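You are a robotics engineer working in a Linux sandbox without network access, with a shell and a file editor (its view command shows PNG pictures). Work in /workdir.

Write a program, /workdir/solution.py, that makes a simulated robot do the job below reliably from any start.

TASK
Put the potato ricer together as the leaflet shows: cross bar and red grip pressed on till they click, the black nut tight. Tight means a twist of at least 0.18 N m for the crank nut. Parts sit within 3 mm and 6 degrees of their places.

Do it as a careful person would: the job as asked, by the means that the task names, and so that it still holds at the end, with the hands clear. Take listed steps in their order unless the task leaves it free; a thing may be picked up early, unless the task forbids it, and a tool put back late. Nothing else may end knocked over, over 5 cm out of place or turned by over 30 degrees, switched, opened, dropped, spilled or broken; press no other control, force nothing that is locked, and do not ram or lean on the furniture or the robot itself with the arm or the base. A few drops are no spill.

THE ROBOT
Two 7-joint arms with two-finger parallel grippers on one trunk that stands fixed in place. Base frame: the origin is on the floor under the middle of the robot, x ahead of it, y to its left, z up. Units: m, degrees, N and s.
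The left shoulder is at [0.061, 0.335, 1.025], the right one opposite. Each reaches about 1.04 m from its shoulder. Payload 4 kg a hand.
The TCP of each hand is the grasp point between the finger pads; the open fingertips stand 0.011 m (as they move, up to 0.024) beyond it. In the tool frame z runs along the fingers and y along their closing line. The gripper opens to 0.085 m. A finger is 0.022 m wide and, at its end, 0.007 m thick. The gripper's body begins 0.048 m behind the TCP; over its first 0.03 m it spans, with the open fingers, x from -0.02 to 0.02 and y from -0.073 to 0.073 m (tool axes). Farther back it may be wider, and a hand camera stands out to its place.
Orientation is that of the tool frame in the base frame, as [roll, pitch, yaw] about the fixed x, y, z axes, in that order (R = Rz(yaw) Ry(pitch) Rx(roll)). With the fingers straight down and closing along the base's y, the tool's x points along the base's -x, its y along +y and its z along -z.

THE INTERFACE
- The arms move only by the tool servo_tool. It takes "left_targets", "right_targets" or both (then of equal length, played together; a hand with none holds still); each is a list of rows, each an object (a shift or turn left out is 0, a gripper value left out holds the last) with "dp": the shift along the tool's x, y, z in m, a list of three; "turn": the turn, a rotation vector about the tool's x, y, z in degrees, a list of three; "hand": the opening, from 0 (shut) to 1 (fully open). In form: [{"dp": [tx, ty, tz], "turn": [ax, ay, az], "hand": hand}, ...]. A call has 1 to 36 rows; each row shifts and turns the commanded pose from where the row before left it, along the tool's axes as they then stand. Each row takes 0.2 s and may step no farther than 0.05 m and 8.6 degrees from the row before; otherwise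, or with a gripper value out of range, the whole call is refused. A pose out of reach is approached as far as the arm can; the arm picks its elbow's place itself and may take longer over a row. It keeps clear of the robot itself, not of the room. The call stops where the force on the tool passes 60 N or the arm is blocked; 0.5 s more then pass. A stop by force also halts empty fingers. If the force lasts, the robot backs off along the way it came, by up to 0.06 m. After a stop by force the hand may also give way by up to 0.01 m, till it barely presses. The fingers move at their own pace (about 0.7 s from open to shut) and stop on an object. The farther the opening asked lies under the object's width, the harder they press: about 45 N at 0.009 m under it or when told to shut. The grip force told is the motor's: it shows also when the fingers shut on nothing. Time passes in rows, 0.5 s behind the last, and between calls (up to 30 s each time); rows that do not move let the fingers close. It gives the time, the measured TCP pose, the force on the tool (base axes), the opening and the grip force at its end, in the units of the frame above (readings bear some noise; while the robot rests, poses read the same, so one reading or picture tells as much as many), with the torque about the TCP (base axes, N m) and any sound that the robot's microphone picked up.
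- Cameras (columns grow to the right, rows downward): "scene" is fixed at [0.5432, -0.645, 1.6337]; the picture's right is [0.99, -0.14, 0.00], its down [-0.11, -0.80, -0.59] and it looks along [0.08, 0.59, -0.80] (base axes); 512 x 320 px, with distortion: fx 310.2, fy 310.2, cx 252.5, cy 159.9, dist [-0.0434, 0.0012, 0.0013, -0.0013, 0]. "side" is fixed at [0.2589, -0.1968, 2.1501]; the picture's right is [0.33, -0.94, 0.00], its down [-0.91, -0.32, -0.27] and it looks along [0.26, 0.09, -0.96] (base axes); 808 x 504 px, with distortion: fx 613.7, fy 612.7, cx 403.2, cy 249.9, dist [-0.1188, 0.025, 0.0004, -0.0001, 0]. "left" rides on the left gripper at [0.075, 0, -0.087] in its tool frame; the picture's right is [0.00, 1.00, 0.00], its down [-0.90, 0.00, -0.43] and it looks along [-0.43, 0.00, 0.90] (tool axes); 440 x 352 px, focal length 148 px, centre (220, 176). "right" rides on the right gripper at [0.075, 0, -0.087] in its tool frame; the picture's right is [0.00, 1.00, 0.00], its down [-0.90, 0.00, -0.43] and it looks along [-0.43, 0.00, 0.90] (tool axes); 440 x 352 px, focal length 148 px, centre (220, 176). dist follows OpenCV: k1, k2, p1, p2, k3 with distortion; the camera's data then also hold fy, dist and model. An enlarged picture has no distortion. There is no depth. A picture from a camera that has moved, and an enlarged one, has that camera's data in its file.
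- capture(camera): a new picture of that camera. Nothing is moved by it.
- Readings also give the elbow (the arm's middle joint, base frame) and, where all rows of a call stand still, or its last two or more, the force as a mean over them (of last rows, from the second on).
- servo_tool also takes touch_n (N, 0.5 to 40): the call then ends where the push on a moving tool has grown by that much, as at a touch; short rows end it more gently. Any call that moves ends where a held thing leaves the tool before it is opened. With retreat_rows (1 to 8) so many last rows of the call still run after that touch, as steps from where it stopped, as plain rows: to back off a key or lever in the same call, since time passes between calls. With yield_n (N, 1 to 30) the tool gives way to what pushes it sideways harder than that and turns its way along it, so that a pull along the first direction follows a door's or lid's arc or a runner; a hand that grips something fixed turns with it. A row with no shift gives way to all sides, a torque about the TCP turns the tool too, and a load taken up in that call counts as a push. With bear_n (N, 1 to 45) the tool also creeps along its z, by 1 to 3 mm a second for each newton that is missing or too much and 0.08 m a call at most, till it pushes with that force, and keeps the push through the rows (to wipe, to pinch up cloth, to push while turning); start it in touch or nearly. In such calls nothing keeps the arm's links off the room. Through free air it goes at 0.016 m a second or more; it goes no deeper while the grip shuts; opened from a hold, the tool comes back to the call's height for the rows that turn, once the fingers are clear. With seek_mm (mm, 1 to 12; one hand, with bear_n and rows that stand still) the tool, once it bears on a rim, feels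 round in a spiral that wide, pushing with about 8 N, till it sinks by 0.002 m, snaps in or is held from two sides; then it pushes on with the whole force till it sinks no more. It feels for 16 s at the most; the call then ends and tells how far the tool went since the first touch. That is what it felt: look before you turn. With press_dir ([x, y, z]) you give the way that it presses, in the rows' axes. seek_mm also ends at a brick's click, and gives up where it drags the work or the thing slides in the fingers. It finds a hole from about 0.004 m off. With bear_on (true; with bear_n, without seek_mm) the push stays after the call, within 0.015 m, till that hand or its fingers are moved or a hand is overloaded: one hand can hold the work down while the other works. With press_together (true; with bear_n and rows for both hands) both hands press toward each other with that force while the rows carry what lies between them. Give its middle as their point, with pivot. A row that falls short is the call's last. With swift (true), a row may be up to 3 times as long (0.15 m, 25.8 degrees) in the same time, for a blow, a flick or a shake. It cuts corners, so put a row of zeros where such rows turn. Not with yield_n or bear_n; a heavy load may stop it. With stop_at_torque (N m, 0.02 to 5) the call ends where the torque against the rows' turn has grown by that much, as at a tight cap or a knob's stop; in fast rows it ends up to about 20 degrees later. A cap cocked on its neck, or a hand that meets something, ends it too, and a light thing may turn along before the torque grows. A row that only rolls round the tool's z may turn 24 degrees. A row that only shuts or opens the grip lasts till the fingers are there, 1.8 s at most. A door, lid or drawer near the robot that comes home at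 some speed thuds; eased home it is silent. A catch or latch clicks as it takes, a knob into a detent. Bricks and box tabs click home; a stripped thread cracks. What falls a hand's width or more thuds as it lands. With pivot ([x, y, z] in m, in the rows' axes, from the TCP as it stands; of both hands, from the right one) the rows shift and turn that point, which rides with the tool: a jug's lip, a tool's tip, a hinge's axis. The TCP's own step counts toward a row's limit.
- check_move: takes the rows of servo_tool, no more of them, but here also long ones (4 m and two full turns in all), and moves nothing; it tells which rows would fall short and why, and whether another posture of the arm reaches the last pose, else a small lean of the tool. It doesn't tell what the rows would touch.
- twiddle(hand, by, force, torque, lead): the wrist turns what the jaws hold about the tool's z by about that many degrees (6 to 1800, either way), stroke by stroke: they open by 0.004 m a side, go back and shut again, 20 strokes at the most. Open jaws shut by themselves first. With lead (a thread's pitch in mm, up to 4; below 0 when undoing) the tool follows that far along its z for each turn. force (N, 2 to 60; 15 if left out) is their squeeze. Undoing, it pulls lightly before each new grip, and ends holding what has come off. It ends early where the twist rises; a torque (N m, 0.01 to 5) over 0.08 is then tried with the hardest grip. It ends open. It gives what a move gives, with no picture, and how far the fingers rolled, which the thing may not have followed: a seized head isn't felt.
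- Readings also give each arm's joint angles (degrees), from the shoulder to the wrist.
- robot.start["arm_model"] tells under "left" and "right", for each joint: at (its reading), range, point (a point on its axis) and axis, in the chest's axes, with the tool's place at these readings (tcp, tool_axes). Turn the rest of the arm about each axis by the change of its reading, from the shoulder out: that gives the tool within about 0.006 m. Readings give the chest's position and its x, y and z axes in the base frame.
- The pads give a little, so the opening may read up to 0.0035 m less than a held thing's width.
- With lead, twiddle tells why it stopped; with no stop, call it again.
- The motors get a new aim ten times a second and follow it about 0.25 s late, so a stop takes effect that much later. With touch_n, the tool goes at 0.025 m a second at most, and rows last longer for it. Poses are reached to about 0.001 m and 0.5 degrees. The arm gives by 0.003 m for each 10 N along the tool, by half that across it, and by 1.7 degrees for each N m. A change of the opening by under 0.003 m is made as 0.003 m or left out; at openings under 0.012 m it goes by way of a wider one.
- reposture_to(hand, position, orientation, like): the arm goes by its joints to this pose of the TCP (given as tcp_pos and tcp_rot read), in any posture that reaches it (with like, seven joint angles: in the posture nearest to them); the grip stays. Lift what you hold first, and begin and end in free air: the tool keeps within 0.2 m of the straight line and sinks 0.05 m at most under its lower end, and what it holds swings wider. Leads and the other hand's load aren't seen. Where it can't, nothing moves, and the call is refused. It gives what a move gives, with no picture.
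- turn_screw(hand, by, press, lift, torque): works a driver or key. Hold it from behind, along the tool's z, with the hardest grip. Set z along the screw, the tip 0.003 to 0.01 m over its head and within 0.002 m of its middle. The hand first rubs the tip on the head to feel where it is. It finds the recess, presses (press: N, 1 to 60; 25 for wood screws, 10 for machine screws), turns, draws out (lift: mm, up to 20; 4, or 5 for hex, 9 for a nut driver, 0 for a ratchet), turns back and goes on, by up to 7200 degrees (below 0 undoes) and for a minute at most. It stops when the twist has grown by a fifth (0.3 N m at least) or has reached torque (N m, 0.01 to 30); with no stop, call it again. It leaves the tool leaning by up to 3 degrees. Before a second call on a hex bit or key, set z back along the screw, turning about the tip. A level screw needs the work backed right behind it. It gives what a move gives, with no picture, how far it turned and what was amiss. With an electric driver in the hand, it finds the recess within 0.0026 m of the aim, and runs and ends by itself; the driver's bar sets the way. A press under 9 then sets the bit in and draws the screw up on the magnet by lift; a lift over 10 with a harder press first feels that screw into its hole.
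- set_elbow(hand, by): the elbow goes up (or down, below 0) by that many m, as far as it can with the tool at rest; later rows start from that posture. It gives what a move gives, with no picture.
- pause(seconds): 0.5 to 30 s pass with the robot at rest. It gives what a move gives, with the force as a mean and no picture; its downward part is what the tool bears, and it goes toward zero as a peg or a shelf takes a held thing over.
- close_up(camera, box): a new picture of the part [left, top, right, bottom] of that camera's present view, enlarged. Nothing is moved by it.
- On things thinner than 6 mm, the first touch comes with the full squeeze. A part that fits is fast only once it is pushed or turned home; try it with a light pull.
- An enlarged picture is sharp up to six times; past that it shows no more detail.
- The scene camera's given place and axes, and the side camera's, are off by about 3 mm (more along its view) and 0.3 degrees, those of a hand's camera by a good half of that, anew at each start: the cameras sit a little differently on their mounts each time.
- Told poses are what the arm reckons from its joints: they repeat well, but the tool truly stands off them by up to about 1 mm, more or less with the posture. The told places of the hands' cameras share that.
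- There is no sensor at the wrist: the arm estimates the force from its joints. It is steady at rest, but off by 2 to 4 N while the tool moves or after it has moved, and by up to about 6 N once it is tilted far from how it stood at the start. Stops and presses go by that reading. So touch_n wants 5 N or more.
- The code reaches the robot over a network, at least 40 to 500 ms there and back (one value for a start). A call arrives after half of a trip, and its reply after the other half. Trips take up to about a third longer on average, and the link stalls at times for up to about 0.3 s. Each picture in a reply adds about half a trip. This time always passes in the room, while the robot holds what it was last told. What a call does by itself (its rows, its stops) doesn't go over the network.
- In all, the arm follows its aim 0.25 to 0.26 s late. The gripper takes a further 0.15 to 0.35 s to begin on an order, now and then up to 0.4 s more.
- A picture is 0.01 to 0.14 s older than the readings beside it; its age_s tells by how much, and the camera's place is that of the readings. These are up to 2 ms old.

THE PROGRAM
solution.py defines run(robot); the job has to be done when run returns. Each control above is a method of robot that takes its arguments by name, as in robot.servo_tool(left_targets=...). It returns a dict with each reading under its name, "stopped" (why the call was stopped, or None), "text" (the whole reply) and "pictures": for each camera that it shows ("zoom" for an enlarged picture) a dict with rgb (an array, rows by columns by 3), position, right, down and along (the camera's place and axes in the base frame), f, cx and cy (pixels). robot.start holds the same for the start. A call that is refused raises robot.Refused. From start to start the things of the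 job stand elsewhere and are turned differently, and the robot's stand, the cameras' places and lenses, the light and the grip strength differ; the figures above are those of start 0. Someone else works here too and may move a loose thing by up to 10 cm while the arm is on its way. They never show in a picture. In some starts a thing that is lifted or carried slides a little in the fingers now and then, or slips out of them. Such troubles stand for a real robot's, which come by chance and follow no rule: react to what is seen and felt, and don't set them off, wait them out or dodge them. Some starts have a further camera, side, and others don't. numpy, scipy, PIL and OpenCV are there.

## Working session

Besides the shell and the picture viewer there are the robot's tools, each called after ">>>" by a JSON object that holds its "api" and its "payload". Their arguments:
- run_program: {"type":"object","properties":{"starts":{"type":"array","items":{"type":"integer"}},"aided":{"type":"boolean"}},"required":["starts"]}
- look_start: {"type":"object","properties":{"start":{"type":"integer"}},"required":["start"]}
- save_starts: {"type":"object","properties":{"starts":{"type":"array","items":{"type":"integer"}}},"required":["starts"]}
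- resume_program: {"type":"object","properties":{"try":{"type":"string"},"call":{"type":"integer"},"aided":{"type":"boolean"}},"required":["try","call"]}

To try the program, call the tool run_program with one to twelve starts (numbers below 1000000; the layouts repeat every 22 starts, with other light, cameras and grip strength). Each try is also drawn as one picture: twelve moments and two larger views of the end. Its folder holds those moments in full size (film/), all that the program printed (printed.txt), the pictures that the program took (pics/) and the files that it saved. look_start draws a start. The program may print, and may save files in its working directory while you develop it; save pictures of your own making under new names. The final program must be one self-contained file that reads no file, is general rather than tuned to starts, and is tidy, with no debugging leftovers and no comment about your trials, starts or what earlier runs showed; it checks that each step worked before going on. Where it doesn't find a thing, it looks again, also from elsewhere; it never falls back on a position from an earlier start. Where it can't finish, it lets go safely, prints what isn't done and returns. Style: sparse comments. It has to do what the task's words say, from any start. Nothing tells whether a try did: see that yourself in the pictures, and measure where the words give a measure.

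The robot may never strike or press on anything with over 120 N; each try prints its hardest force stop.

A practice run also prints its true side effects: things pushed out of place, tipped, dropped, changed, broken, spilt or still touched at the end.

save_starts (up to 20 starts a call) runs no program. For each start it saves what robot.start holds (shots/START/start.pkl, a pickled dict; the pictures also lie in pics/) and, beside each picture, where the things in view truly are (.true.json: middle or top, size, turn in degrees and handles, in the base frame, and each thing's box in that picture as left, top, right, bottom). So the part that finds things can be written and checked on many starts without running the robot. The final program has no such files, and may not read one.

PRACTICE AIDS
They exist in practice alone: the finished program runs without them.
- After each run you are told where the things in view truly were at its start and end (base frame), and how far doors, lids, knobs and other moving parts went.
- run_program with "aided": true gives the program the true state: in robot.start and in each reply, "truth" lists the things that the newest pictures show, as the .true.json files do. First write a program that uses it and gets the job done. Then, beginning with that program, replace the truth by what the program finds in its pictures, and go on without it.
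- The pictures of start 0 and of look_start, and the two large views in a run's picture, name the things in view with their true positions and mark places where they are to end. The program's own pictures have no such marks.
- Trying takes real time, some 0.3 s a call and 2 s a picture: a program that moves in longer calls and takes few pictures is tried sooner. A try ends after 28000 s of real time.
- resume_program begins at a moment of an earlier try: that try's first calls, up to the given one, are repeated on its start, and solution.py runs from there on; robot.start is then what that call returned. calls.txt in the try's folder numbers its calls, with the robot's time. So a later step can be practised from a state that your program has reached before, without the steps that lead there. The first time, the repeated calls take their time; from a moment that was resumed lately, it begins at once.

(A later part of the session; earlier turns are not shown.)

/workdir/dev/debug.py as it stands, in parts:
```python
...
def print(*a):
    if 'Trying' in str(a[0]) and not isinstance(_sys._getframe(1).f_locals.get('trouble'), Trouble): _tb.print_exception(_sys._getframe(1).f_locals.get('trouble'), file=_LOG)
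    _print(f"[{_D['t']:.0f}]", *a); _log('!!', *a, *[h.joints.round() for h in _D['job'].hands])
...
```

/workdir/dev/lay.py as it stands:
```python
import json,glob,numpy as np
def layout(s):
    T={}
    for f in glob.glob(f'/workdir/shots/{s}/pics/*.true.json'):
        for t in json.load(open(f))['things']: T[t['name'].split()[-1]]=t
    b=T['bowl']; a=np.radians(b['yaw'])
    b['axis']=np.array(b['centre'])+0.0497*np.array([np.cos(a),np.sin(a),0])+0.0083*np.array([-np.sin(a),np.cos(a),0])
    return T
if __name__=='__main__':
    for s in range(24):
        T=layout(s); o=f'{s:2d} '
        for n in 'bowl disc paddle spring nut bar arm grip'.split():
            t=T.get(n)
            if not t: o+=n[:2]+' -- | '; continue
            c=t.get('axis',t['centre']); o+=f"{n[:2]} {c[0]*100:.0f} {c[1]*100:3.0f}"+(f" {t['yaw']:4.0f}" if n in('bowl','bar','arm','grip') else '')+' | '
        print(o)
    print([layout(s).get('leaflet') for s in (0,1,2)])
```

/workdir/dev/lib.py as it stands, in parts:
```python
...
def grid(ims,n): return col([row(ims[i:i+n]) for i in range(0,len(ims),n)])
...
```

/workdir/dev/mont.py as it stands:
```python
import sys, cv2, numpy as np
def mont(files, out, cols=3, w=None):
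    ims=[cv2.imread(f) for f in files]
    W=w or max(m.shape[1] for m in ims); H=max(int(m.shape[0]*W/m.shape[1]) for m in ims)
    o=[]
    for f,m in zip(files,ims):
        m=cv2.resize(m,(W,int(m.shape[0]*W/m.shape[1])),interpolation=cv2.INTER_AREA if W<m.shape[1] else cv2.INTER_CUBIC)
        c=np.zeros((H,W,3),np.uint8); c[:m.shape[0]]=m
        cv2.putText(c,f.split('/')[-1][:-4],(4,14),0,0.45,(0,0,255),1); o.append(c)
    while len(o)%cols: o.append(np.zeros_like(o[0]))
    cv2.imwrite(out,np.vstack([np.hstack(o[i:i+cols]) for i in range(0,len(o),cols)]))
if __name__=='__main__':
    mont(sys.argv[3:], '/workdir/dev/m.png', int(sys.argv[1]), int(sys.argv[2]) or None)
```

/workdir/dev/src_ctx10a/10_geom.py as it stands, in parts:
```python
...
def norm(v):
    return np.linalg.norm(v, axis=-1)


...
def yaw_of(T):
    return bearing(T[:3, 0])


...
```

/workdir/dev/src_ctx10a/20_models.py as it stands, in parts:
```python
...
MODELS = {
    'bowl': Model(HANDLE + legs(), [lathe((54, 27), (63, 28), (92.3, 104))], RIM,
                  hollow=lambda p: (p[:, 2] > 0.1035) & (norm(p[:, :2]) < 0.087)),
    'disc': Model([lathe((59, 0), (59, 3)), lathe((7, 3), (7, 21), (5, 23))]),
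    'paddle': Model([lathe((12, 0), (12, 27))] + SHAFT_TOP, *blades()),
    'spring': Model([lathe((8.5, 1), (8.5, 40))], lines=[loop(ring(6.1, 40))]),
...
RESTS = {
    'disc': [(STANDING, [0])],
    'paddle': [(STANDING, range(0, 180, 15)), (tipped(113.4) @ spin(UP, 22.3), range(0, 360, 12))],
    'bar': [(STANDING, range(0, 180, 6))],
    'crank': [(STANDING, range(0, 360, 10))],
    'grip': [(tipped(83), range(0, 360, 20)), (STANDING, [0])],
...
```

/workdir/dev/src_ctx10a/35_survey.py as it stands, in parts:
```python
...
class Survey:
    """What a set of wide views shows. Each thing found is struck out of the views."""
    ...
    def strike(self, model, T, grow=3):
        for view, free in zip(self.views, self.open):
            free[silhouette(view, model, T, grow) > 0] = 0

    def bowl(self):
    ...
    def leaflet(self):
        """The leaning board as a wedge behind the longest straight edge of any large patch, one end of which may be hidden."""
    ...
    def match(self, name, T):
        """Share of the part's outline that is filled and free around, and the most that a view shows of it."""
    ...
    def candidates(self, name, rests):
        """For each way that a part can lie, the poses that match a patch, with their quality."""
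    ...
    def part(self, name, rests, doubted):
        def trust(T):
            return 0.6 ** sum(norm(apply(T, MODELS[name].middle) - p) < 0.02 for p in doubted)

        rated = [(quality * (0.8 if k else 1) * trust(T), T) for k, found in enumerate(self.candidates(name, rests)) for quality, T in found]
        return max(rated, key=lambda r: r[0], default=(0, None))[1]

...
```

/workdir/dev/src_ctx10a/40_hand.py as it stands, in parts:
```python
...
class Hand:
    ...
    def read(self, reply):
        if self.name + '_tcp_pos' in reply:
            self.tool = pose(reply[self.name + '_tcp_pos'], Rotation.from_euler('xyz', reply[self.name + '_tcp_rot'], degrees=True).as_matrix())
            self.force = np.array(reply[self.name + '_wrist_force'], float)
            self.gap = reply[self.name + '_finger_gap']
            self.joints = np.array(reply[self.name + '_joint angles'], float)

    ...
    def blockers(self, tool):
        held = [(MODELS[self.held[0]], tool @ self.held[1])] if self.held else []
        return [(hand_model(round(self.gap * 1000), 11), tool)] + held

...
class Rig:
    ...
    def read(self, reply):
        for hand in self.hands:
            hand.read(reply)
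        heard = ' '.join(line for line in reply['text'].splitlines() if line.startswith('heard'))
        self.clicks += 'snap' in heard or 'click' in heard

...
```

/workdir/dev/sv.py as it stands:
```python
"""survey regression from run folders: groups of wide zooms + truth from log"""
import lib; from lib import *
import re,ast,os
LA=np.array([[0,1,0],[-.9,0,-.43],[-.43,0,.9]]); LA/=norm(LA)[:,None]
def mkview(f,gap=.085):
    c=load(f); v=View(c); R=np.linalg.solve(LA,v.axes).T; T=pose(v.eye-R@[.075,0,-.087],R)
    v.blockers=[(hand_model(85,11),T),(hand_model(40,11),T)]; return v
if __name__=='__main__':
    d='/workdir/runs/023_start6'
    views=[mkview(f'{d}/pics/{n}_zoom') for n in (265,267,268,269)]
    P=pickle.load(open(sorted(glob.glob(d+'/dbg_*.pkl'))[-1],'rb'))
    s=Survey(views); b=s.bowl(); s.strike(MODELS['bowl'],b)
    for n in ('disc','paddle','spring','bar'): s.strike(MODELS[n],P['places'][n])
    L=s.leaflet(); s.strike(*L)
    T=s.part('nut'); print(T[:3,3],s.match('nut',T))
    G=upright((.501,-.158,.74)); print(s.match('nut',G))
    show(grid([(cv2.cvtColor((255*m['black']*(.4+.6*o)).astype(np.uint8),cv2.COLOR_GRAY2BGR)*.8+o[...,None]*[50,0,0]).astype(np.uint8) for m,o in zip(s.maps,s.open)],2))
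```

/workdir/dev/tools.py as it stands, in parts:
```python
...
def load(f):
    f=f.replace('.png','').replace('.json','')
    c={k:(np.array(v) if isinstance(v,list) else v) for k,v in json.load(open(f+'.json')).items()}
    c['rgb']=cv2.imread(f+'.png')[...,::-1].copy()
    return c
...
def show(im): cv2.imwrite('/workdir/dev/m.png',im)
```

```bash
cd /workdir; for d in runs/06[3-6]_start*; do echo "$(basename $d) | $(grep 'stroke wound' $d/log.txt | tail -1 | grep -o 'c-p.*' | cut -c1-70) | $(tail -1 $d/log.txt | grep -o 'c-p.*' | cut -c1-85)"; done; ls runs/066_start246 | head -30; cat runs/066_start246/printed.txt | head
```

```text
063_start225 | c-p 0 n-p 90 c-b -174 n [ 0.66  -0.056] 0.871 tilt 0 | c-p -1 n-p 89 c-b -1 n [ 0.66  -0.057] 0.87 tilt 1 clicks 2 twist 0.52 cpu 45 [-31.  
063_start228 | c-p 7 n-p 98 c-b 111 n [ 0.729 -0.089] 0.871 tilt 0 | c-p 7 n-p 98 c-b -2 n [ 0.728 -0.091] 0.87 tilt 1 clicks 2 twist 0.43 cpu 54 [-16.   
063_start231 | c-p -1 n-p -128 c-b -79 n [0.715 0.014] 0.871 tilt 0 | c-p -1 n-p -129 c-b -1 n [0.715 0.013] 0.87 tilt 1 clicks 2 twist 0.44 cpu 46 [ 69.  
063_start239 | c-p -1 n-p -105 c-b -16 n [0.692 0.018] 0.871 tilt 0 | c-p -1 n-p -105 c-b 2 n [0.692 0.017] 0.87 tilt 1 clicks 2 twist 0.46 cpu 47 [ -3.   
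064_start220 | c-p -1 n-p 18 c-b -118 n [ 0.695 -0.066] 0.87 tilt 0 | c-p -1 n-p 18 c-b 1 n [ 0.695 -0.067] 0.87 tilt 1 clicks 2 twist 0.35 cpu 54 [ 19.   
064_start222 | c-p 0 n-p 91 c-b -122 n [ 0.647 -0.078] 0.871 tilt 0 | c-p 0 n-p 91 c-b 0 n [ 0.647 -0.08 ] 0.87 tilt 1 clicks 2 twist 0.33 cpu 47 [ 15.   4
064_start233 | c-p -1 n-p 90 c-b -19 n [0.701 0.106] 0.871 tilt 0 | c-p 0 n-p 91 c-b 0 n [0.701 0.106] 0.87 tilt 1 clicks 2 twist 0.4 cpu 45 [ 19.   4.  
064_start250 | c-p -1 n-p 43 c-b 143 n [ 0.725 -0.085] 0.87 tilt 0 | c-p -1 n-p 43 c-b -1 n [ 0.726 -0.086] 0.87 tilt 1 clicks 2 twist 0.36 cpu 90 [ -8.  
065_start221 | c-p 0 n-p 33 c-b -23 n [0.65  0.068] 0.87 tilt 0 | c-p 0 n-p 33 c-b -1 n [0.65  0.067] 0.87 tilt 1 clicks 2 twist 0.42 cpu 50 [ 46.   5.
065_start223 | c-p 0 n-p -105 c-b 151 n [0.671 0.002] 0.871 tilt 0 | c-p 0 n-p -105 c-b 0 n [0.671 0.003] 0.87 tilt 1 clicks 2 twist 0.44 cpu 47 [ 48.   4
065_start224 | c-p 1 n-p -1 c-b -36 n [0.67 0.  ] 0.87 tilt 0 | c-p 1 n-p -1 c-b 0 n [ 0.669 -0.001] 0.87 tilt 1 clicks 2 twist 0.38 cpu 60 [ 32.   4
065_start272 | c-p -1 n-p 29 c-b 143 n [ 0.727 -0.094] 0.87 tilt 0 | c-p -1 n-p 29 c-b -1 n [ 0.727 -0.093] 0.87 tilt 1 clicks 2 twist 0.38 cpu 49 [ 13.  
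066_start226 | c-p 0 n-p -180 c-b -128 n [ 0.654 -0.007] 0.871 tilt 0 | c-p 0 n-p -180 c-b 0 n [ 0.655 -0.008] 0.87 tilt 1 clicks 2 twist 0.47 cpu 62 [-34.  
066_start236 | c-p 0 n-p 172 c-b -120 n [ 0.627 -0.056] 0.871 tilt 0 | c-p 0 n-p 172 c-b 1 n [ 0.629 -0.057] 0.87 tilt 1 clicks 2 twist 0.49 cpu 58 [ 34.   
066_start240 | c-p 1 n-p -155 c-b -127 n [ 0.665 -0.01 ] 0.871 tilt 0 | c-p 0 n-p -156 c-b 0 n [ 0.666 -0.011] 0.87 tilt 1 clicks 2 twist 0.49 cpu 54 [ -7.  
066_start246 | c-p -1 n-p -15 c-b -120 n [ 0.667 -0.002] 0.87 tilt 0 | c-p 0 n-p -14 c-b 0 n [ 0.667 -0.004] 0.87 tilt 1 clicks 2 twist 0.49 cpu 59 [ -6.   
calls.txt
dbg_001_ident_disc.jpg
dbg_001_ident_disc.pkl
dbg_002_insp_disc.jpg
dbg_002_insp_disc.pkl
dbg_003_held_disc.jpg
dbg_003_held_disc.pkl
dbg_004_sight_disc.jpg
dbg_004_sight_disc.pkl
dbg_005_held_disc.jpg
dbg_005_held_disc.pkl
dbg_006_held_disc.jpg
dbg_006_held_disc.pkl
dbg_007_ident_paddle.jpg
dbg_007_ident_paddle.pkl
dbg_008_insp_paddle.jpg
dbg_008_insp_paddle.pkl
dbg_009_held_paddle.jpg
dbg_009_held_paddle.pkl
dbg_010_sight_paddle.jpg
dbg_010_sight_paddle.pkl
dbg_011_held_paddle.jpg
dbg_011_held_paddle.pkl
dbg_012_held_paddle.jpg
dbg_012_held_paddle.pkl
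dbg_013_ident_spring.jpg
dbg_013_ident_spring.pkl
dbg_014_insp_spring.jpg
dbg_014_insp_spring.pkl
dbg_015_held_spring.jpg
[536] Trying again: the fingers missed the red grip.
[682] The potato ricer is put together.
[688] c-p 0 n-p -14 c-b 0 n [ 0.667 -0.004] 0.87 tilt 1 clicks 2 twist 0.49 cpu 59
```

```bash
cd /workdir/dev; cat > e16.py <<'EOF'
import glob,re,ast
import numpy as np
key={'sieve disc':'disc','paddle':'paddle','spring':'spring','cross bar':'bar','crank arm':'arm','nut':'nut','red grip':'grip'}
n=0
for d in sorted(glob.glob('/workdir/runs/0[2-9]*_start*')):
    try: L=open(d+'/log.txt').read().splitlines()
    except OSError: continue
    n+=1
    plan=None; bowl=None; row=''; held_t=0
    for i,l in enumerate(L):
        m=re.search(r"'bowl': \(\[([-\d.]+), ([-\d.]+)\]",l)
        if m and 'survey' in l: bowl=np.array(m.groups(),float)
        m=re.search(r'\] plan \w+ \w+ cost \S+ (\w+) \[(.*?)\]',l)
        if m: plan=(m.group(1),np.array(m.group(2).split(),float))
        m=re.search(r'stopped in row (\d+)',l)
        if m: row=m.group(1)
        m=re.search(r'Trying again: the (.*) slipped',l)
        if m and m.group(1) in key:
            k=key[m.group(1)]
            t=next((x for x in L[i:i+8] if '] truth' in x),None)
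            if not t: continue
            T=ast.literal_eval(t.split('truth ',1)[1])
            if k not in T: print(d[-14:],k,'not in truth'); continue
            c,y,tl=T[k]; c=np.array(c)
            print(d.split('/')[-1],k,plan[0],'row',row,'from pick %.0f'%(100*np.linalg.norm(c[:2]-plan[1][:2])),'pick-bowl %.0f'%(100*np.linalg.norm(bowl-plan[1][:2])),'land-bowl %.0f'%(100*np.linalg.norm(bowl-c[:2])),'z',c[2],'tilt',tl)
print(n,'logs')
EOF
python e16.py
```

```text
026_start22 grip FINAL row 6 from pick 17 pick-bowl 39 land-bowl 25 z 0.753 tilt 85
027_start15 nut FINAL row 1 from pick 48 pick-bowl 16 land-bowl 32 z 0.749 tilt 0
027_start17 disc FINAL row 1 from pick 1 pick-bowl 22 land-bowl 22 z 0.751 tilt 0
028_start25 bar FINAL row 1 from pick 1 pick-bowl 28 land-bowl 28 z 0.752 tilt 0
028_start25 bar FINAL row 18 from pick 11 pick-bowl 28 land-bowl 17 z 0.752 tilt 0
029_start38 disc FINAL row 1 from pick 0 pick-bowl 32 land-bowl 32 z 0.751 tilt 0
029_start38 arm FINAL row 1 from pick 3 pick-bowl 42 land-bowl 45 z 0.754 tilt 0
029_start38 arm FINAL row 1 from pick 3 pick-bowl 41 land-bowl 45 z 0.754 tilt 0
029_start43 bar FINAL row 1 from pick 1 pick-bowl 45 land-bowl 45 z 0.752 tilt 0
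037_start55 nut FINAL row 6 from pick 19 pick-bowl 47 land-bowl 30 z 0.749 tilt 0
046_start64 bar FINAL row 9 from pick 6 pick-bowl 51 land-bowl 45 z 0.752 tilt 0
050_start103 arm FINAL row 1 from pick 4 pick-bowl 18 land-bowl 20 z 0.754 tilt 0
056_start205 spring FINAL row 4 from pick 3 pick-bowl 20 land-bowl 20 z 0.748 tilt 90
057_start208 bar FINAL row 4 from pick 0 pick-bowl 17 land-bowl 16 z 0.752 tilt 0
057_start210 arm FINAL row 4 from pick 25 pick-bowl 27 land-bowl 11 z 0.75 tilt 90
060_start213 paddle FINAL row 7 from pick 1 pick-bowl 18 land-bowl 18 z 0.794 tilt 0
060_start214 bar FINAL row 6 from pick 4 pick-bowl 26 land-bowl 23 z 0.751 tilt 90
060_start214 bar FINAL row 1 from pick 1 pick-bowl 25 land-bowl 25 z 0.752 tilt 0
061_start218 grip FINAL row 5 from pick 11 pick-bowl 33 land-bowl 24 z 0.753 tilt 85
061_start218 grip stage row 8 from pick 14 pick-bowl 24 land-bowl 37 z 0.753 tilt 85
063_start228 paddle FINAL row 5 from pick 0 pick-bowl 20 land-bowl 20 z 0.794 tilt 0
064_start250 disc FINAL row 1 from pick 0 pick-bowl 41 land-bowl 41 z 0.751 tilt 0
064_start250 disc FINAL row 8 from pick 1 pick-bowl 41 land-bowl 40 z 0.751 tilt 0
064_start250 arm FINAL row 1 from pick 3 pick-bowl 18 land-bowl 19 z 0.754 tilt 0
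064_start250 grip stage row 10 from pick 21 pick-bowl 24 land-bowl 35 z 0.753 tilt 85
064_start250 grip stage row 10 from pick 9 pick-bowl 42 land-bowl 38 z 0.753 tilt 85
065_start224 arm FINAL row 1 from pick 3 pick-bowl 38 land-bowl 36 z 0.754 tilt 0
066_start226 bar FINAL row 4 from pick 1 pick-bowl 46 land-bowl 47 z 0.752 tilt 0
106 logs
```

>>> {"api": "run_program", "payload": {"starts": [229,230,237,238], "aided": true}}

```text
start 229: the program ran to its end; ended at 628 s after 456 calls; force stops 0; side effects: none; picture: runs/067_start229/film.png
truly, at the start (base frame, m): ricer bowl middle [0.65, 0.117, 0.792], turned -88.0 degrees; sieve disc middle [0.604, -0.127, 0.751], turned -86.0 degrees; pressing paddle middle [0.76, -0.16, 0.794], turned -56.0 degrees; coil spring middle [0.517, -0.009, 0.76], turned 29.0 degrees; crank arm middle [0.667, 0.353, 0.754], turned -15.0 degrees; cross bar middle [0.511, 0.199, 0.752], turned 89.0 degrees; crank nut middle [0.676, -0.297, 0.749], turned -72.0 degrees; crank grip middle [0.822, 0.243, 0.753], turned -12.0 degrees
truly, at the end (base frame, m): ricer bowl middle [0.649, 0.116, 0.792], turned -88.0 degrees; sieve disc middle [0.659, 0.068, 0.781], turned -55.0 degrees; pressing paddle middle [0.659, 0.067, 0.827], turned -87.0 degrees; coil spring middle [0.659, 0.068, 0.822], turned -50.0 degrees; crank arm middle [0.661, 0.033, 0.872], turned -88.0 degrees; cross bar middle [0.66, 0.067, 0.845], turned 92.0 degrees; crank nut middle [0.659, 0.066, 0.88], turned 85.0 degrees; crank grip middle [0.662, -0.003, 0.883], turned 135.0 degrees
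[114] Trying again: the fingers missed the spring.
[125] Trying again: the spring is not where it was.
[265] Trying again: the nut is not where it was.
[625] The potato ricer is put together.
[628] c-p -1 n-p 172 c-b 0 n [0.659 0.066] 0.87 tilt 1 clicks 2 twist 0.52 cpu 57

start 230: the program ran to its end; ended at 800 s after 564 calls; force stops 0; side effects: none; picture: runs/067_start230/film.png
truly, at the start (base frame, m): ricer bowl middle [0.661, 0.1, 0.792], turned -90.0 degrees; sieve disc middle [0.562, -0.162, 0.751], turned 66.0 degrees; pressing paddle middle [0.751, -0.143, 0.794], turned 104.0 degrees; coil spring middle [0.597, -0.268, 0.76], turned -28.0 degrees; crank arm middle [0.577, 0.284, 0.754], turned 172.0 degrees; cross bar middle [0.527, 0.138, 0.752], turned 88.0 degrees; crank nut middle [0.741, -0.353, 0.749], turned -136.0 degrees; crank grip middle [0.856, 0.214, 0.753], turned 115.0 degrees
truly, at the end (base frame, m): ricer bowl middle [0.659, 0.099, 0.792], turned -90.0 degrees; sieve disc middle [0.667, 0.049, 0.781], turned 92.0 degrees; pressing paddle middle [0.666, 0.049, 0.827], turned -92.0 degrees; coil spring middle [0.667, 0.048, 0.822], turned 112.0 degrees; crank arm middle [0.666, 0.014, 0.872], turned -91.0 degrees; cross bar middle [0.667, 0.049, 0.845], turned 90.0 degrees; crank nut middle [0.667, 0.048, 0.88], turned -161.0 degrees; crank grip middle [0.665, -0.022, 0.883], turned 47.0 degrees
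[81] Trying again: the paddle slipped out of the right hand.
[110] Trying again: the paddle slipped out of the right hand.
[595] Trying again: the red grip slipped out of the left hand.
[623] Trying again: the red grip slipped out of the right hand.
[796] The potato ricer is put together.
[800] c-p 1 n-p -69 c-b -1 n [0.667 0.048] 0.87 tilt 1 clicks 2 twist 0.55 cpu 71

start 237: the program ran to its end; ended at 578 s after 426 calls; force stops 0; side effects: none; picture: runs/067_start237/film.png
truly, at the start (base frame, m): ricer bowl middle [0.679, 0.122, 0.792], turned -97.0 degrees; sieve disc middle [0.629, -0.142, 0.751], turned -125.0 degrees; pressing paddle middle [0.575, -0.317, 0.794], turned -81.0 degrees; coil spring middle [0.803, -0.308, 0.76], turned 118.0 degrees; crank arm middle [0.522, 0.307, 0.754], turned 88.0 degrees; cross bar middle [0.66, 0.262, 0.752], turned -50.0 degrees; crank nut middle [0.504, -0.069, 0.749], turned 108.0 degrees; crank grip middle [0.644, 0.421, 0.753], turned 132.0 degrees
truly, at the end (base frame, m): ricer bowl middle [0.676, 0.125, 0.792], turned -97.0 degrees; sieve disc middle [0.679, 0.075, 0.781], turned -109.0 degrees; pressing paddle middle [0.679, 0.074, 0.828], turned 83.0 degrees; coil spring middle [0.679, 0.074, 0.822], turned -107.0 degrees; crank arm middle [0.674, 0.04, 0.872], turned -98.0 degrees; cross bar middle [0.678, 0.074, 0.845], turned -97.0 degrees; crank nut middle [0.679, 0.073, 0.88], turned 69.0 degrees; crank grip middle [0.669, 0.004, 0.883], turned 90.0 degrees
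[574] The potato ricer is put together.
[578] c-p -1 n-p -14 c-b -1 n [0.679 0.073] 0.87 tilt 1 clicks 2 twist 0.6 cpu 40

start 238: the program ran to its end; ended at 625 s after 454 calls; force stops 0; side effects: none; picture: runs/067_start238/film.png
truly, at the start (base frame, m): ricer bowl middle [0.71, 0.097, 0.792], turned -110.0 degrees; sieve disc middle [0.565, -0.185, 0.751], turned 89.0 degrees; pressing paddle middle [0.834, -0.19, 0.794], turned 102.0 degrees; coil spring middle [0.728, -0.189, 0.76], turned 64.0 degrees; crank arm middle [0.698, 0.37, 0.754], turned 71.0 degrees; cross bar middle [0.606, 0.389, 0.752], turned -105.0 degrees; crank nut middle [0.682, -0.337, 0.749], turned -80.0 degrees; crank grip middle [0.522, 0.186, 0.753], turned -134.0 degrees
truly, at the end (base frame, m): ricer bowl middle [0.709, 0.097, 0.792], turned -110.0 degrees; sieve disc middle [0.701, 0.048, 0.781], turned 104.0 degrees; pressing paddle middle [0.7, 0.047, 0.827], turned 71.0 degrees; coil spring middle [0.701, 0.047, 0.822], turned -7.0 degrees; crank arm middle [0.689, 0.015, 0.872], turned -109.0 degrees; cross bar middle [0.7, 0.047, 0.845], turned 71.0 degrees; crank nut middle [0.7, 0.046, 0.88], turned 66.0 degrees; crank grip middle [0.677, -0.019, 0.883], turned -118.0 degrees
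[620] The potato ricer is put together.
[625] c-p 0 n-p -5 c-b 1 n [0.7   0.046] 0.87 tilt 1 clicks 2 twist 0.36 cpu 42
```

```bash
cd /workdir; python dev/an.py 067; grep -n -A24 "STEP 2" runs/067_start229/log.txt | cut -c1-200;  grep -n -A14 "STEP 5" runs/067_start229/log.txt | cut -c1-200
```

```text
== 067_start229
[103|80] inspect spring 0.22 seen 1.00 err [181.6 351.1  -0.5] yaw -29.0 tilt 0.0/0 z [0.74, 0.781]
[114|88] !! Trying again: the fingers missed the spring. 
[125|98] ident left spring [0.18, 0.18, 0.11, 0.1] NO
[125|98] fail inspect [0.17, 0.31, 0.18, 0.18, 0.11, 0.1]
[125|98] !! Trying again: the spring is not where it was. 
[194|155] sight paddle 0.19 seen 1.00 d [0.1 0. ] err [0.1 0.3 0.5] yaw -179.7 tilt 0.0/0 z [0.773, 0.882]
[214|176] ident left crank [0.27, 0.26] NO
[265|217] ident right nut [0.07] NO
[265|217] fail inspect [0.07]
[265|217] !! Trying again: the nut is not where it was. 
   nut:  2443 [0.06 0.09 0.16 0.14 0.17 0.18 0.14 0.28 0.33]   2483 [0.32 0.52] 
== 067_start230
[79|57] * stopped in row 4 right hand: the held thing left the tool; the commanded pose is now the measured one
[81|58] !! Trying again: the paddle slipped out of the right hand. 
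[108|75] * heard: thud | stopped in row 7 right hand: the held thing left the tool; the commanded pose is now the measured one
[110|76] !! Trying again: the paddle slipped out of the right hand. 
[151|102] seek h-0.2
[253|184] * stopped in row 1 left hand: the held thing left the tool; the commanded pose is now the measured one
[566|382] crank 0.27 0.36 ends [0.27, 0.25, 0.24, 0.13] err [-0.1  0.4  0. ] yaw 1.1 tilt 0.0/0 z [0.859, 0.887]
[568|384] crank 0.29 0.36 ends [0.29, 0.24, 0.21, 0.14] err [ 0.4  0.6 -0. ] yaw 0.9 tilt 0.0/0 z [0.859, 0.887]
[593|402] * heard: thud | stopped in row 11 left hand: the held thing left the tool; the commanded pose is now the measured one
[595|403] !! Trying again: the red grip slipped out of the left hand. 
[598|409] plan grip right cost 18.7 stage [0.853 0.    0.766] [57. 45.  0.] -> [ 0.606 -0.354  0.752] [-45.  45.   0.] slide [0. 0.]
[621|423] * stopped in row 1 right hand: the held thing left the tool; the commanded pose is now the measured one
[623|424] !! Trying again: the red grip slipped out of the right hand. 
[627|430] plan grip right cost 19.1 stage [0.858 0.002 0.766] [59. 45.  0.] -> [ 0.606 -0.354  0.752] [-15.  45.   0.] slide [0. 0.]
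[775|543] * repostured right [ -64.   37. -102.   99. -129.  -74.  137.] [ -5.   4.  -1. 100.  -2.  54.   4.] 0.0005830951894844658, 0.212092795327366
   nut:  2450 [0.28 0.45]   2470 [0.55] 
== 067_start237
[50|29] seek h-2.3
[189|148] * stopped in row 1 left hand: the held thing left the tool; the commanded pose is now the measured one
[555|404] * repostured left [ -60.   45. -108.   99. -121.  -82.  131.] [ -8.   4.  -5. 100.  -1.  53.   4.] 0.0007000000000001132, 0.1414213472624403
   nut:  2450 [0.33 0.57]   2470 [0.6] 
== 067_start238
[45|30] seek h-0.9
   nut:  2389 [0.12 0.03 0.15 0.19 0.22 0.28 0.3 ]   2429 [0.3  0.36] 
32:[91|69] STEP 2 spring
33-[96|75] truth {'spring': ([0.517, -0.009, 0.76], 29.0, 0), 'arm': ([0.667, 0.353, 0.754], -15.0, 0), 'bar': ([0.511, 0.199, 0.752], 89.0, 0), 'nut': ([0.676, -0.297, 0.749], -72.0, 0), 'grip': ([0.
34-[96|75] survey 4 {'bowl': ([0.659, 0.066], -88, 0), 'bar': ([0.51, 0.198], 88, 0), 'crank': ([0.94, 0.124], 80, 0), 'grip': ([0.839, 0.236], -20, 83), 'nut': ([0.674, -0.296], -1, 0), 'spring': ([0
35-[96|76]   ident left spring [(0.24), (0.24), (0.09), (0.08)] 0.24 seen 1.00 err [173.6 350.7  -0.5] yaw -29.0 tilt 0.0/0 z [0.74, 0.781]
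36-[96|76] plan spring left cost 0.1 FINAL [0.69  0.342 0.786] [ 0. 10.  0.] -> [0.658 0.067 0.801] [-30.  10.   0.] slide [0. 0.]
37-[103|79]   ident left spring [(0.25), (0.25), (0.07), (0.06)] 0.25 seen 1.00 err [180.8 351.5  -0.5] yaw -29.0 tilt 0.0/0 z [0.74, 0.781]
38-[103|80]   inspect spring 0.22 seen 1.00 err [181.6 351.1  -0.5] yaw -29.0 tilt 0.0/0 z [0.74, 0.781]
39-[114|88] !! Trying again: the fingers missed the spring. [ 0. 50.  3. 73. -3. 47.  4.] [ -4.   4.  -1. 100.  -2.  54.   4.]
40-[118|94] truth {'spring': ([0.517, -0.009, 0.76], 29.0, 0), 'arm': ([0.667, 0.352, 0.754], -17.0, 0), 'bar': ([0.511, 0.199, 0.752], 89.0, 0), 'nut': ([0.676, -0.297, 0.749], -72.0, 0), 'grip': ([0
41-[118|94] survey 4 {'bowl': ([0.659, 0.066], -88, 0), 'bar': ([0.51, 0.198], 89, 0), 'crank': ([0.94, 0.127], 80, 0), 'grip': ([0.84, 0.238], -15, 83), 'nut': ([0.675, -0.297], 0, 0), 'spring': ([0.
42-[118|95]   ident left spring [(0.25), (0.24), (0.09), (0.08)] 0.25 seen 1.00 err [173.8 349.   -0.5] yaw -29.0 tilt 0.0/0 z [0.74, 0.781]
43-[118|95] plan spring left cost 0.1 FINAL [0.69  0.34  0.786] [15. 10.  0.] -> [0.658 0.067 0.801] [-30.  10.   0.] slide [0. 0.]
44-[125|98]   ident left spring [(0.18), (0.18), (0.11), (0.1)] NO
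45-[125|98] fail inspect [(0.17), (0.31), (0.18), (0.18), (0.11), (0.1)]
46-[125|98] !! Trying again: the spring is not where it was. [  4.  45.   5.  83.  -2.  42. -15.] [ -4.   4.  -1. 100.  -2.  54.   4.]
47-[132|105] truth {'spring': ([0.517, -0.009, 0.76], 29.0, 0), 'arm': ([0.667, 0.352, 0.754], -17.0, 0), 'bar': ([0.511, 0.199, 0.752], 89.0, 0), 'nut': ([0.676, -0.297, 0.749], -72.0, 0), 'grip': ([
48-[132|105] survey 4 {'bowl': ([0.659, 0.066], -88, 0), 'bar': ([0.51, 0.198], 88, 0), 'crank': ([0.933, 0.102], 77, 0), 'grip': ([0.839, 0.236], -20, 83), 'nut': ([0.675, -0.296], -2, 0), 'spring': 
49-[132|106]   ident right spring [(0.39), (0.38), (0.23), (0.22)] 0.39 seen 1.00 err [-0.1 -0.1 -0.5] yaw -29.0 tilt 0.0/0 z [0.74, 0.781]
50-[132|106] plan spring left cost 0.2 FINAL [ 0.516 -0.009  0.786] [-15.  10.   0.] -> [0.658 0.067 0.801] [-30.  10.   0.] slide [0. 0.]
51-[142|110]   ident left spring [(0.3), (0.29)] 0.29 seen 1.00 err [ 0.2 -0.9 -0.5] yaw -29.0 tilt 0.0/0 z [0.74, 0.781]
52-[142|111]   inspect spring 0.28 seen 1.00 err [-0.4 -0.5 -0.5] yaw -29.0 tilt 0.0/0 z [0.74, 0.781]
53-[151|119]   held spring 0.37 gain 0.11 gap 0.0172 d [-1.2  0.6  1.4] rot -3.4 | nominal err [-0.5  0.2 -1.5] yaw -28.0 tilt 0.0/0 z [0.74, 0.781]
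54-[157|123]   bowl moved 1.6 score 0.45 err [-2.5 -0.1] yaw -0.4 tilt 0.0/0 z [0.74, 0.844]
55-[157|124]   sight paddle 0.25 seen 1.00 d [0.1 0.5] err [-0.5 -0.3  0.5] yaw -179.4 tilt 0.0/0 z [0.773, 0.882]
56-[157|125]   held spring 0.39 gain -0.01 gap 0.0172 d [-1.6  0.7  1.9] rot -3.1 | nominal err [-0.3  0.5 -1.2] yaw -27.2 tilt 0.1/0 z [0.895, 0.936]
96:[255|207] STEP 5 nut
97-[259|213] truth {'arm': ([0.691, 0.053, 0.87], -24.0, 5), 'nut': ([0.676, -0.297, 0.749], -72.0, 0), 'grip': ([0.822, 0.243, 0.753], -12.0, 85)}
98-[259|213] survey 4 {'bowl': ([0.658, 0.068], -88, 0), 'grip': ([0.84, 0.237], -14, 83), 'nut': ([0.674, -0.296], -2, 0)}
99-[259|214]   ident right nut [(0.44), (0.44), (0.28), (0.26)] 0.44 seen 1.00 err [-1.1  1.1  0. ] yaw 70.9 tilt 0.0/0 z [0.74, 0.758]
100-[259|214] plan nut right cost 0.5 FINAL [ 0.673 -0.296  0.769] [ 0. 20.  0.] -> [0.659 0.067 0.877] [31. 20.  0.] slide [0. 0.]
101-[265|217]   ident right nut [(0.07)] NO
102-[265|217] fail inspect [(0.07)]
103-[265|217] !! Trying again: the nut is not where it was. [  0.   4.   5. 100.  -2.  54.   5.] [ 5. 43.  1. 97.  2. 20. -6.]
104-[268|222] truth {'arm': ([0.691, 0.053, 0.87], -24.0, 5), 'nut': ([0.731, -0.248, 0.749], -72.0, 0), 'grip': ([0.822, 0.243, 0.753], -12.0, 85)}
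105-[268|222] survey 4 {'bowl': ([0.658, 0.068], -88, 0), 'grip': ([0.841, 0.236], -20, 83), 'nut': ([0.729, -0.247], -2, 0)}
106-[268|223]   ident right nut [(0.45), (0.45), (0.31), (0.3)] 0.45 seen 1.00 err [-1.4  0.5  0. ] yaw 71.8 tilt 0.0/0 z [0.74, 0.758]
107-[268|223] plan nut right cost 0.5 FINAL [ 0.728 -0.248  0.769] [ 0. 20.  0.] -> [0.659 0.067 0.877] [30. 20.  0.] slide [0. 0.]
108-[273|226]   ident right nut [(0.48), (0.48), (0.21), (0.19)] 0.48 seen 1.00 err [-0.3 -0.5  0. ] yaw 72.8 tilt 0.0/0 z [0.74, 0.758]
109-[273|227]   inspect nut 0.43 seen 1.00 err [-0.3 -0.5  0. ] yaw 72.5 tilt 0.0/0 z [0.74, 0.758]
110-[280|232]   held nut 0.39 gain 0.08 gap 0.0287 d [-1.2 -0.3  1.4] rot 0.4 | nominal err [-0.3 -0.7 -0. ] yaw 72.5 tilt 0.0/0 z [0.74, 0.758]
```

```bash
cd /workdir; grep -n "survey" runs/067_start229/log.txt | cut -c1-260 | head -12; ls runs/067_start229/pics | head -60 | tr '\n' ' '; sed -n 68,78p runs/067_start229/calls.txt | cut -c1-150; cat dev/svt.py
```

```text
4:[8|10] survey 4 {'bowl': ([0.658, 0.067], -88, 0), 'disc': ([0.602, -0.125], 0, 0), 'paddle': ([0.759, -0.159], 124, 0), 'bar': ([0.509, 0.197], 89, 0), 'crank': ([0.632, 0.362], -16, 0), 'grip': ([0.839, 0.238], -14, 83), 'nut': ([0.674, -0.296], 0, 0), 'sp
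19:[49|41] survey 4 {'bowl': ([0.659, 0.067], -88, 0), 'paddle': ([0.76, -0.16], 124, 0), 'bar': ([0.51, 0.197], 88, 0), 'crank': ([0.936, 0.113], 80, 0), 'grip': ([0.841, 0.236], -20, 83), 'nut': ([0.675, -0.298], 0, 0), 'spring': ([0.688, 0.345], 0, 0)}
34:[96|75] survey 4 {'bowl': ([0.659, 0.066], -88, 0), 'bar': ([0.51, 0.198], 88, 0), 'crank': ([0.94, 0.124], 80, 0), 'grip': ([0.839, 0.236], -20, 83), 'nut': ([0.674, -0.296], -1, 0), 'spring': ([0.688, 0.345], 0, 0)}
41:[118|94] survey 4 {'bowl': ([0.659, 0.066], -88, 0), 'bar': ([0.51, 0.198], 89, 0), 'crank': ([0.94, 0.127], 80, 0), 'grip': ([0.84, 0.238], -15, 83), 'nut': ([0.675, -0.297], 0, 0), 'spring': ([0.688, 0.344], 0, 0)}
48:[132|105] survey 4 {'bowl': ([0.659, 0.066], -88, 0), 'bar': ([0.51, 0.198], 88, 0), 'crank': ([0.933, 0.102], 77, 0), 'grip': ([0.839, 0.236], -20, 83), 'nut': ([0.675, -0.296], -2, 0), 'spring': ([0.516, -0.006], 0, 0)}
63:[174|140] survey 4 {'bowl': ([0.658, 0.067], -88, 0), 'bar': ([0.51, 0.198], 88, 0), 'crank': ([0.942, 0.133], 80, 0), 'grip': ([0.84, 0.238], -14, 83), 'nut': ([0.674, -0.297], 0, 0)}
80:[214|175] survey 4 {'bowl': ([0.661, 0.067], -88, 0), 'crank': ([0.941, 0.128], 80, 0), 'grip': ([0.84, 0.238], -14, 83), 'nut': ([0.675, -0.297], 0, 0)}
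83:[220|179] survey 6 {'bowl': ([0.661, 0.067], -88, 0), 'crank': ([0.633, 0.362], -16, 0), 'grip': ([0.839, 0.238], -16, 83), 'nut': ([0.935, 0.711], 0, 0)}
98:[259|213] survey 4 {'bowl': ([0.658, 0.068], -88, 0), 'grip': ([0.84, 0.237], -14, 83), 'nut': ([0.674, -0.296], -2, 0)}
105:[268|222] survey 4 {'bowl': ([0.658, 0.068], -88, 0), 'grip': ([0.841, 0.236], -20, 83), 'nut': ([0.729, -0.247], -2, 0)}
160:[523|374] survey 4 {'bowl': ([0.659, 0.066], -88, 0), 'grip': ([0.839, 0.238], -14, 83)}
189:[600|439] survey 4 {'bowl': ([0.659, 0.065], -88, 0)}
000_left.json 000_left.png 000_right.json 000_right.png 000_scene.json 000_scene.png 000_side.json 000_side.png 005_zoom.json 005_zoom.png 006_zoom.json 006_zoom.png 008_zoom.json 008_zoom.png 009_zoom.json 009_zoom.png 010_zoom.json 010_zoom.png 011_zoom.json 011_zoom.png 012_zoom.json 012_zoom.png 017_zoom.json 017_zoom.png 018_zoom.json 018_zoom.png 025_zoom.json 025_zoom.png 029_zoom.json 029_zoom.png 030_zoom.json 030_zoom.png 037_zoom.json 037_zoom.png 046_zoom.json 046_zoom.png 047_zoom.json 047_zoom.png 048_zoom.json 048_zoom.png 049_zoom.json 049_zoom.png 050_zoom.json 050_zoom.png 054_zoom.json 054_zoom.png 055_zoom.json 055_zoom.png 064_zoom.json 064_zoom.png 068_zoom.json 068_zoom.png 069_zoom.json 069_zoom.png 070_zoom.json 070_zoom.png 076_zoom.json 076_zoom.png 087_zoom.json 087_zoom.png 68 89.9 s servo_tool
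69 91.0 s servo_tool
70 94.6 s servo_tool
71 96.2 s servo_tool
72 96.4 s close_up
73 96.6 s close_up
74 96.8 s close_up
75 97.0 s close_up
76 100.0 s close_up
77 100.5 s check_move
78 102.6 s servo_tool
"""run the survey on svset.pkl; print rating of chosen and of the true pose"""
import lib; from lib import *
import os
from sv import mkview
S=pickle.load(open('svset.pkl','rb')); sel=[int(a) for a in sys.argv[1:]] or range(len(S))
def truepose(n,t):
    if n=='grip' and t['tilt']>45: return upright(at(t['centre'],0),t['yaw'])@resting('grip',tipped(83))
    return tpose(n,t)
for i in sel:
    e=S[i]; t=tname(e['truth']); views=[mkview(f) for f in e['files']]
    for v in views: v.blockers=v.blockers[:1]
    s=Survey(views); b=s.bowl(); s.strike(MODELS['bowl'],b)
    for n in e['fitted']: s.strike(MODELS[n],e['places'][n])
    L=s.leaflet(); s.strike(*L); o=f"{i} {e['run'][-11:]}"
    for n in RESTS:
        if n in e['fitted'] or n not in t: continue
        Q=truepose(n,t[n]); qt=s.match(n,Q)[0]
        if n in('nut','spring') and '-c' in os.environ.get('X',''):
            st=[]
            for v,f in zip(views,s.open):
                r,g,bl=cv2.split(np.log(v.rgb.astype(np.float32)+8)); y=(r+g)/2-bl; top=colour_maps(v)['top']
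                m=cv2.erode(silhouette(v,MODELS[n],Q),np.ones((3,3)))*f>0
                if m.sum()>10: st.append(f"{np.median(g[m])-np.median(g[top]):.2f},{np.median(y[m])/np.median(y[top]):.2f}")
            o+=f" [{' '.join(st)}]"
        T=s.part(n,[]); T=T[1] if isinstance(T,tuple) else T
        if T is None: o+=f' | {n[:2]} NONE/{qt:.2f}'; continue
        d=norm(apply(T,MODELS[n].middle)-apply(Q,MODELS[n].middle))*1000
        o+=f" | {n[:2]} {s.match(n,T)[0]:.2f}/{qt:.2f}"+(f" D{d:.0f} {T[:2,3].round(2)}" if d>6 else '')+(' LIES' if lies(T)!=lies(Q) else '')
        if n in('crank','grip') and abs(wrap(yaw_of(T)-yaw_of(Q)))>25: o+=' FLIP'
        s.strike(MODELS[n],T)
    print(o,flush=True)
```

```bash
cd /workdir; ls runs/067_start229/pics | grep png | sed -n 20,40p | tr '\n' ' '; python dev/mont.py 2 640 runs/067_start229/pics/{046,047,048,049}_zoom.png; cat dev/sv.py | head -30
```

```text
048_zoom.png 049_zoom.png 050_zoom.png 054_zoom.png 055_zoom.png 064_zoom.png 068_zoom.png 069_zoom.png 070_zoom.png 076_zoom.png 087_zoom.png 088_zoom.png 089_zoom.png 090_zoom.png 091_zoom.png 095_zoom.png 096_zoom.png 109_zoom.png 110_zoom.png 111_zoom.png 112_zoom.png """survey regression from run folders: groups of wide zooms + truth from log"""
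import lib; from lib import *
import re,ast,os
LA=np.array([[0,1,0],[-.9,0,-.43],[-.43,0,.9]]); LA/=norm(LA)[:,None]
def mkview(f,gap=.085):
    c=load(f); v=View(c); R=np.linalg.solve(LA,v.axes).T; T=pose(v.eye-R@[.075,0,-.087],R)
    v.blockers=[(hand_model(85,11),T),(hand_model(40,11),T)]; return v
if __name__=='__main__':
    d='/workdir/runs/023_start6'
    views=[mkview(f'{d}/pics/{n}_zoom') for n in (265,267,268,269)]
    P=pickle.load(open(sorted(glob.glob(d+'/dbg_*.pkl'))[-1],'rb'))
    s=Survey(views); b=s.bowl(); s.strike(MODELS['bowl'],b)
    for n in ('disc','paddle','spring','bar'): s.strike(MODELS[n],P['places'][n])
    L=s.leaflet(); s.strike(*L)
    T=s.part('nut'); print(T[:3,3],s.match('nut',T))
    G=upright((.501,-.158,.74)); print(s.match('nut',G))
    show(grid([(cv2.cvtColor((255*m['black']*(.4+.6*o)).astype(np.uint8),cv2.COLOR_GRAY2BGR)*.8+o[...,None]*[50,0,0]).astype(np.uint8) for m,o in zip(s.maps,s.open)],2))
```

View /workdir/dev/m.png

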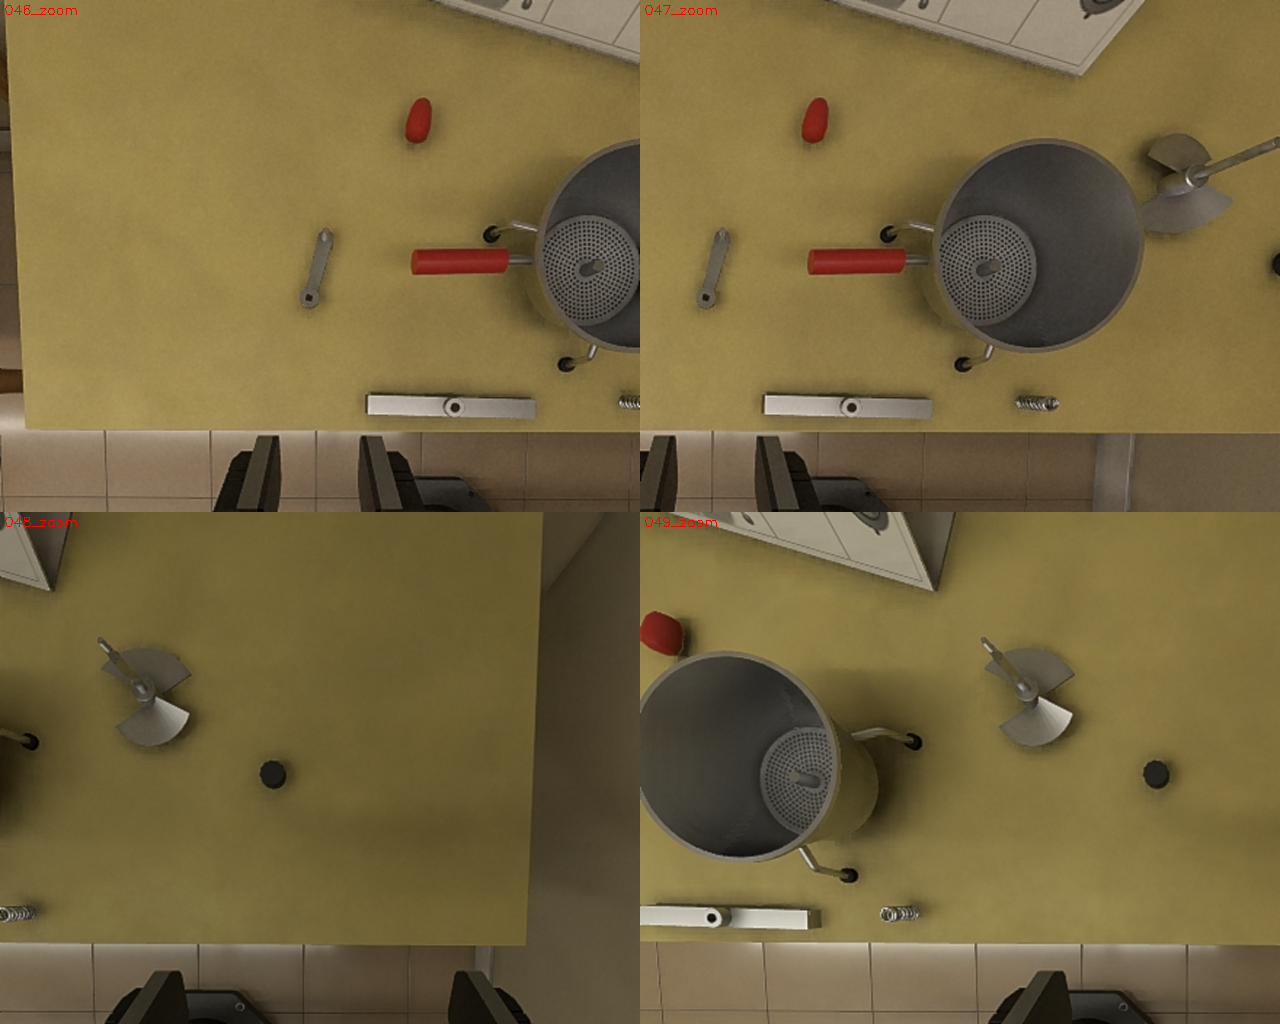

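```bash
cd /workdir/dev; cat > e17.py <<'EOF'
import lib; from lib import *
from sv import mkview
d='/workdir/runs/067_start229'
views=[mkview(f'{d}/pics/{n:03d}_zoom') for n in (46,47,48,49)]
for v in views: v.blockers=v.blockers[:1]
s=Survey(views); b=s.bowl(); s.strike(MODELS['bowl'],b)
L=s.leaflet(); print(L[1][:3,3],yaw_of(L[1]),L[0].corners.round(3)); s.strike(*L)
for n in ('paddle','bar'):
    T=s.part(n,RESTS[n],[]); s.strike(MODELS[n],T)
for found in s.candidates('crank',RESTS['crank']):
    for q,T in found: print(round(q,2),T[:3,3].round(3),round(yaw_of(T)),s.match('crank',T))
show(grid([(cv2.cvtColor((255*m['metal']*(.4+.6*o)).astype(np.uint8),cv2.COLOR_GRAY2BGR)*.8+o[...,None]*[50,0,0]).astype(np.uint8) for m,o in zip(s.maps,s.open)],2))
EOF
python e17.py; python - <<'EOF'
import json,glob
for t in json.load(open(glob.glob('/workdir/shots/9/*scene*.true.json')[0] if glob.glob('/workdir/shots/9/*scene*.true.json') else glob.glob('/workdir/shots/9/pics/*scene*.true.json')[0])):
    if 'leaf' in str(t): print(t)
EOF
```

```text
Traceback (most recent call last):
  File "/workdir/dev/e17.py", line 7, in <module>
    L=s.leaflet(); print(L[1][:3,3],yaw_of(L[1]),L[0].corners.round(3)); s.strike(*L)
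                         ~^^^
TypeError: 'NoneType' object is not subscriptable
```

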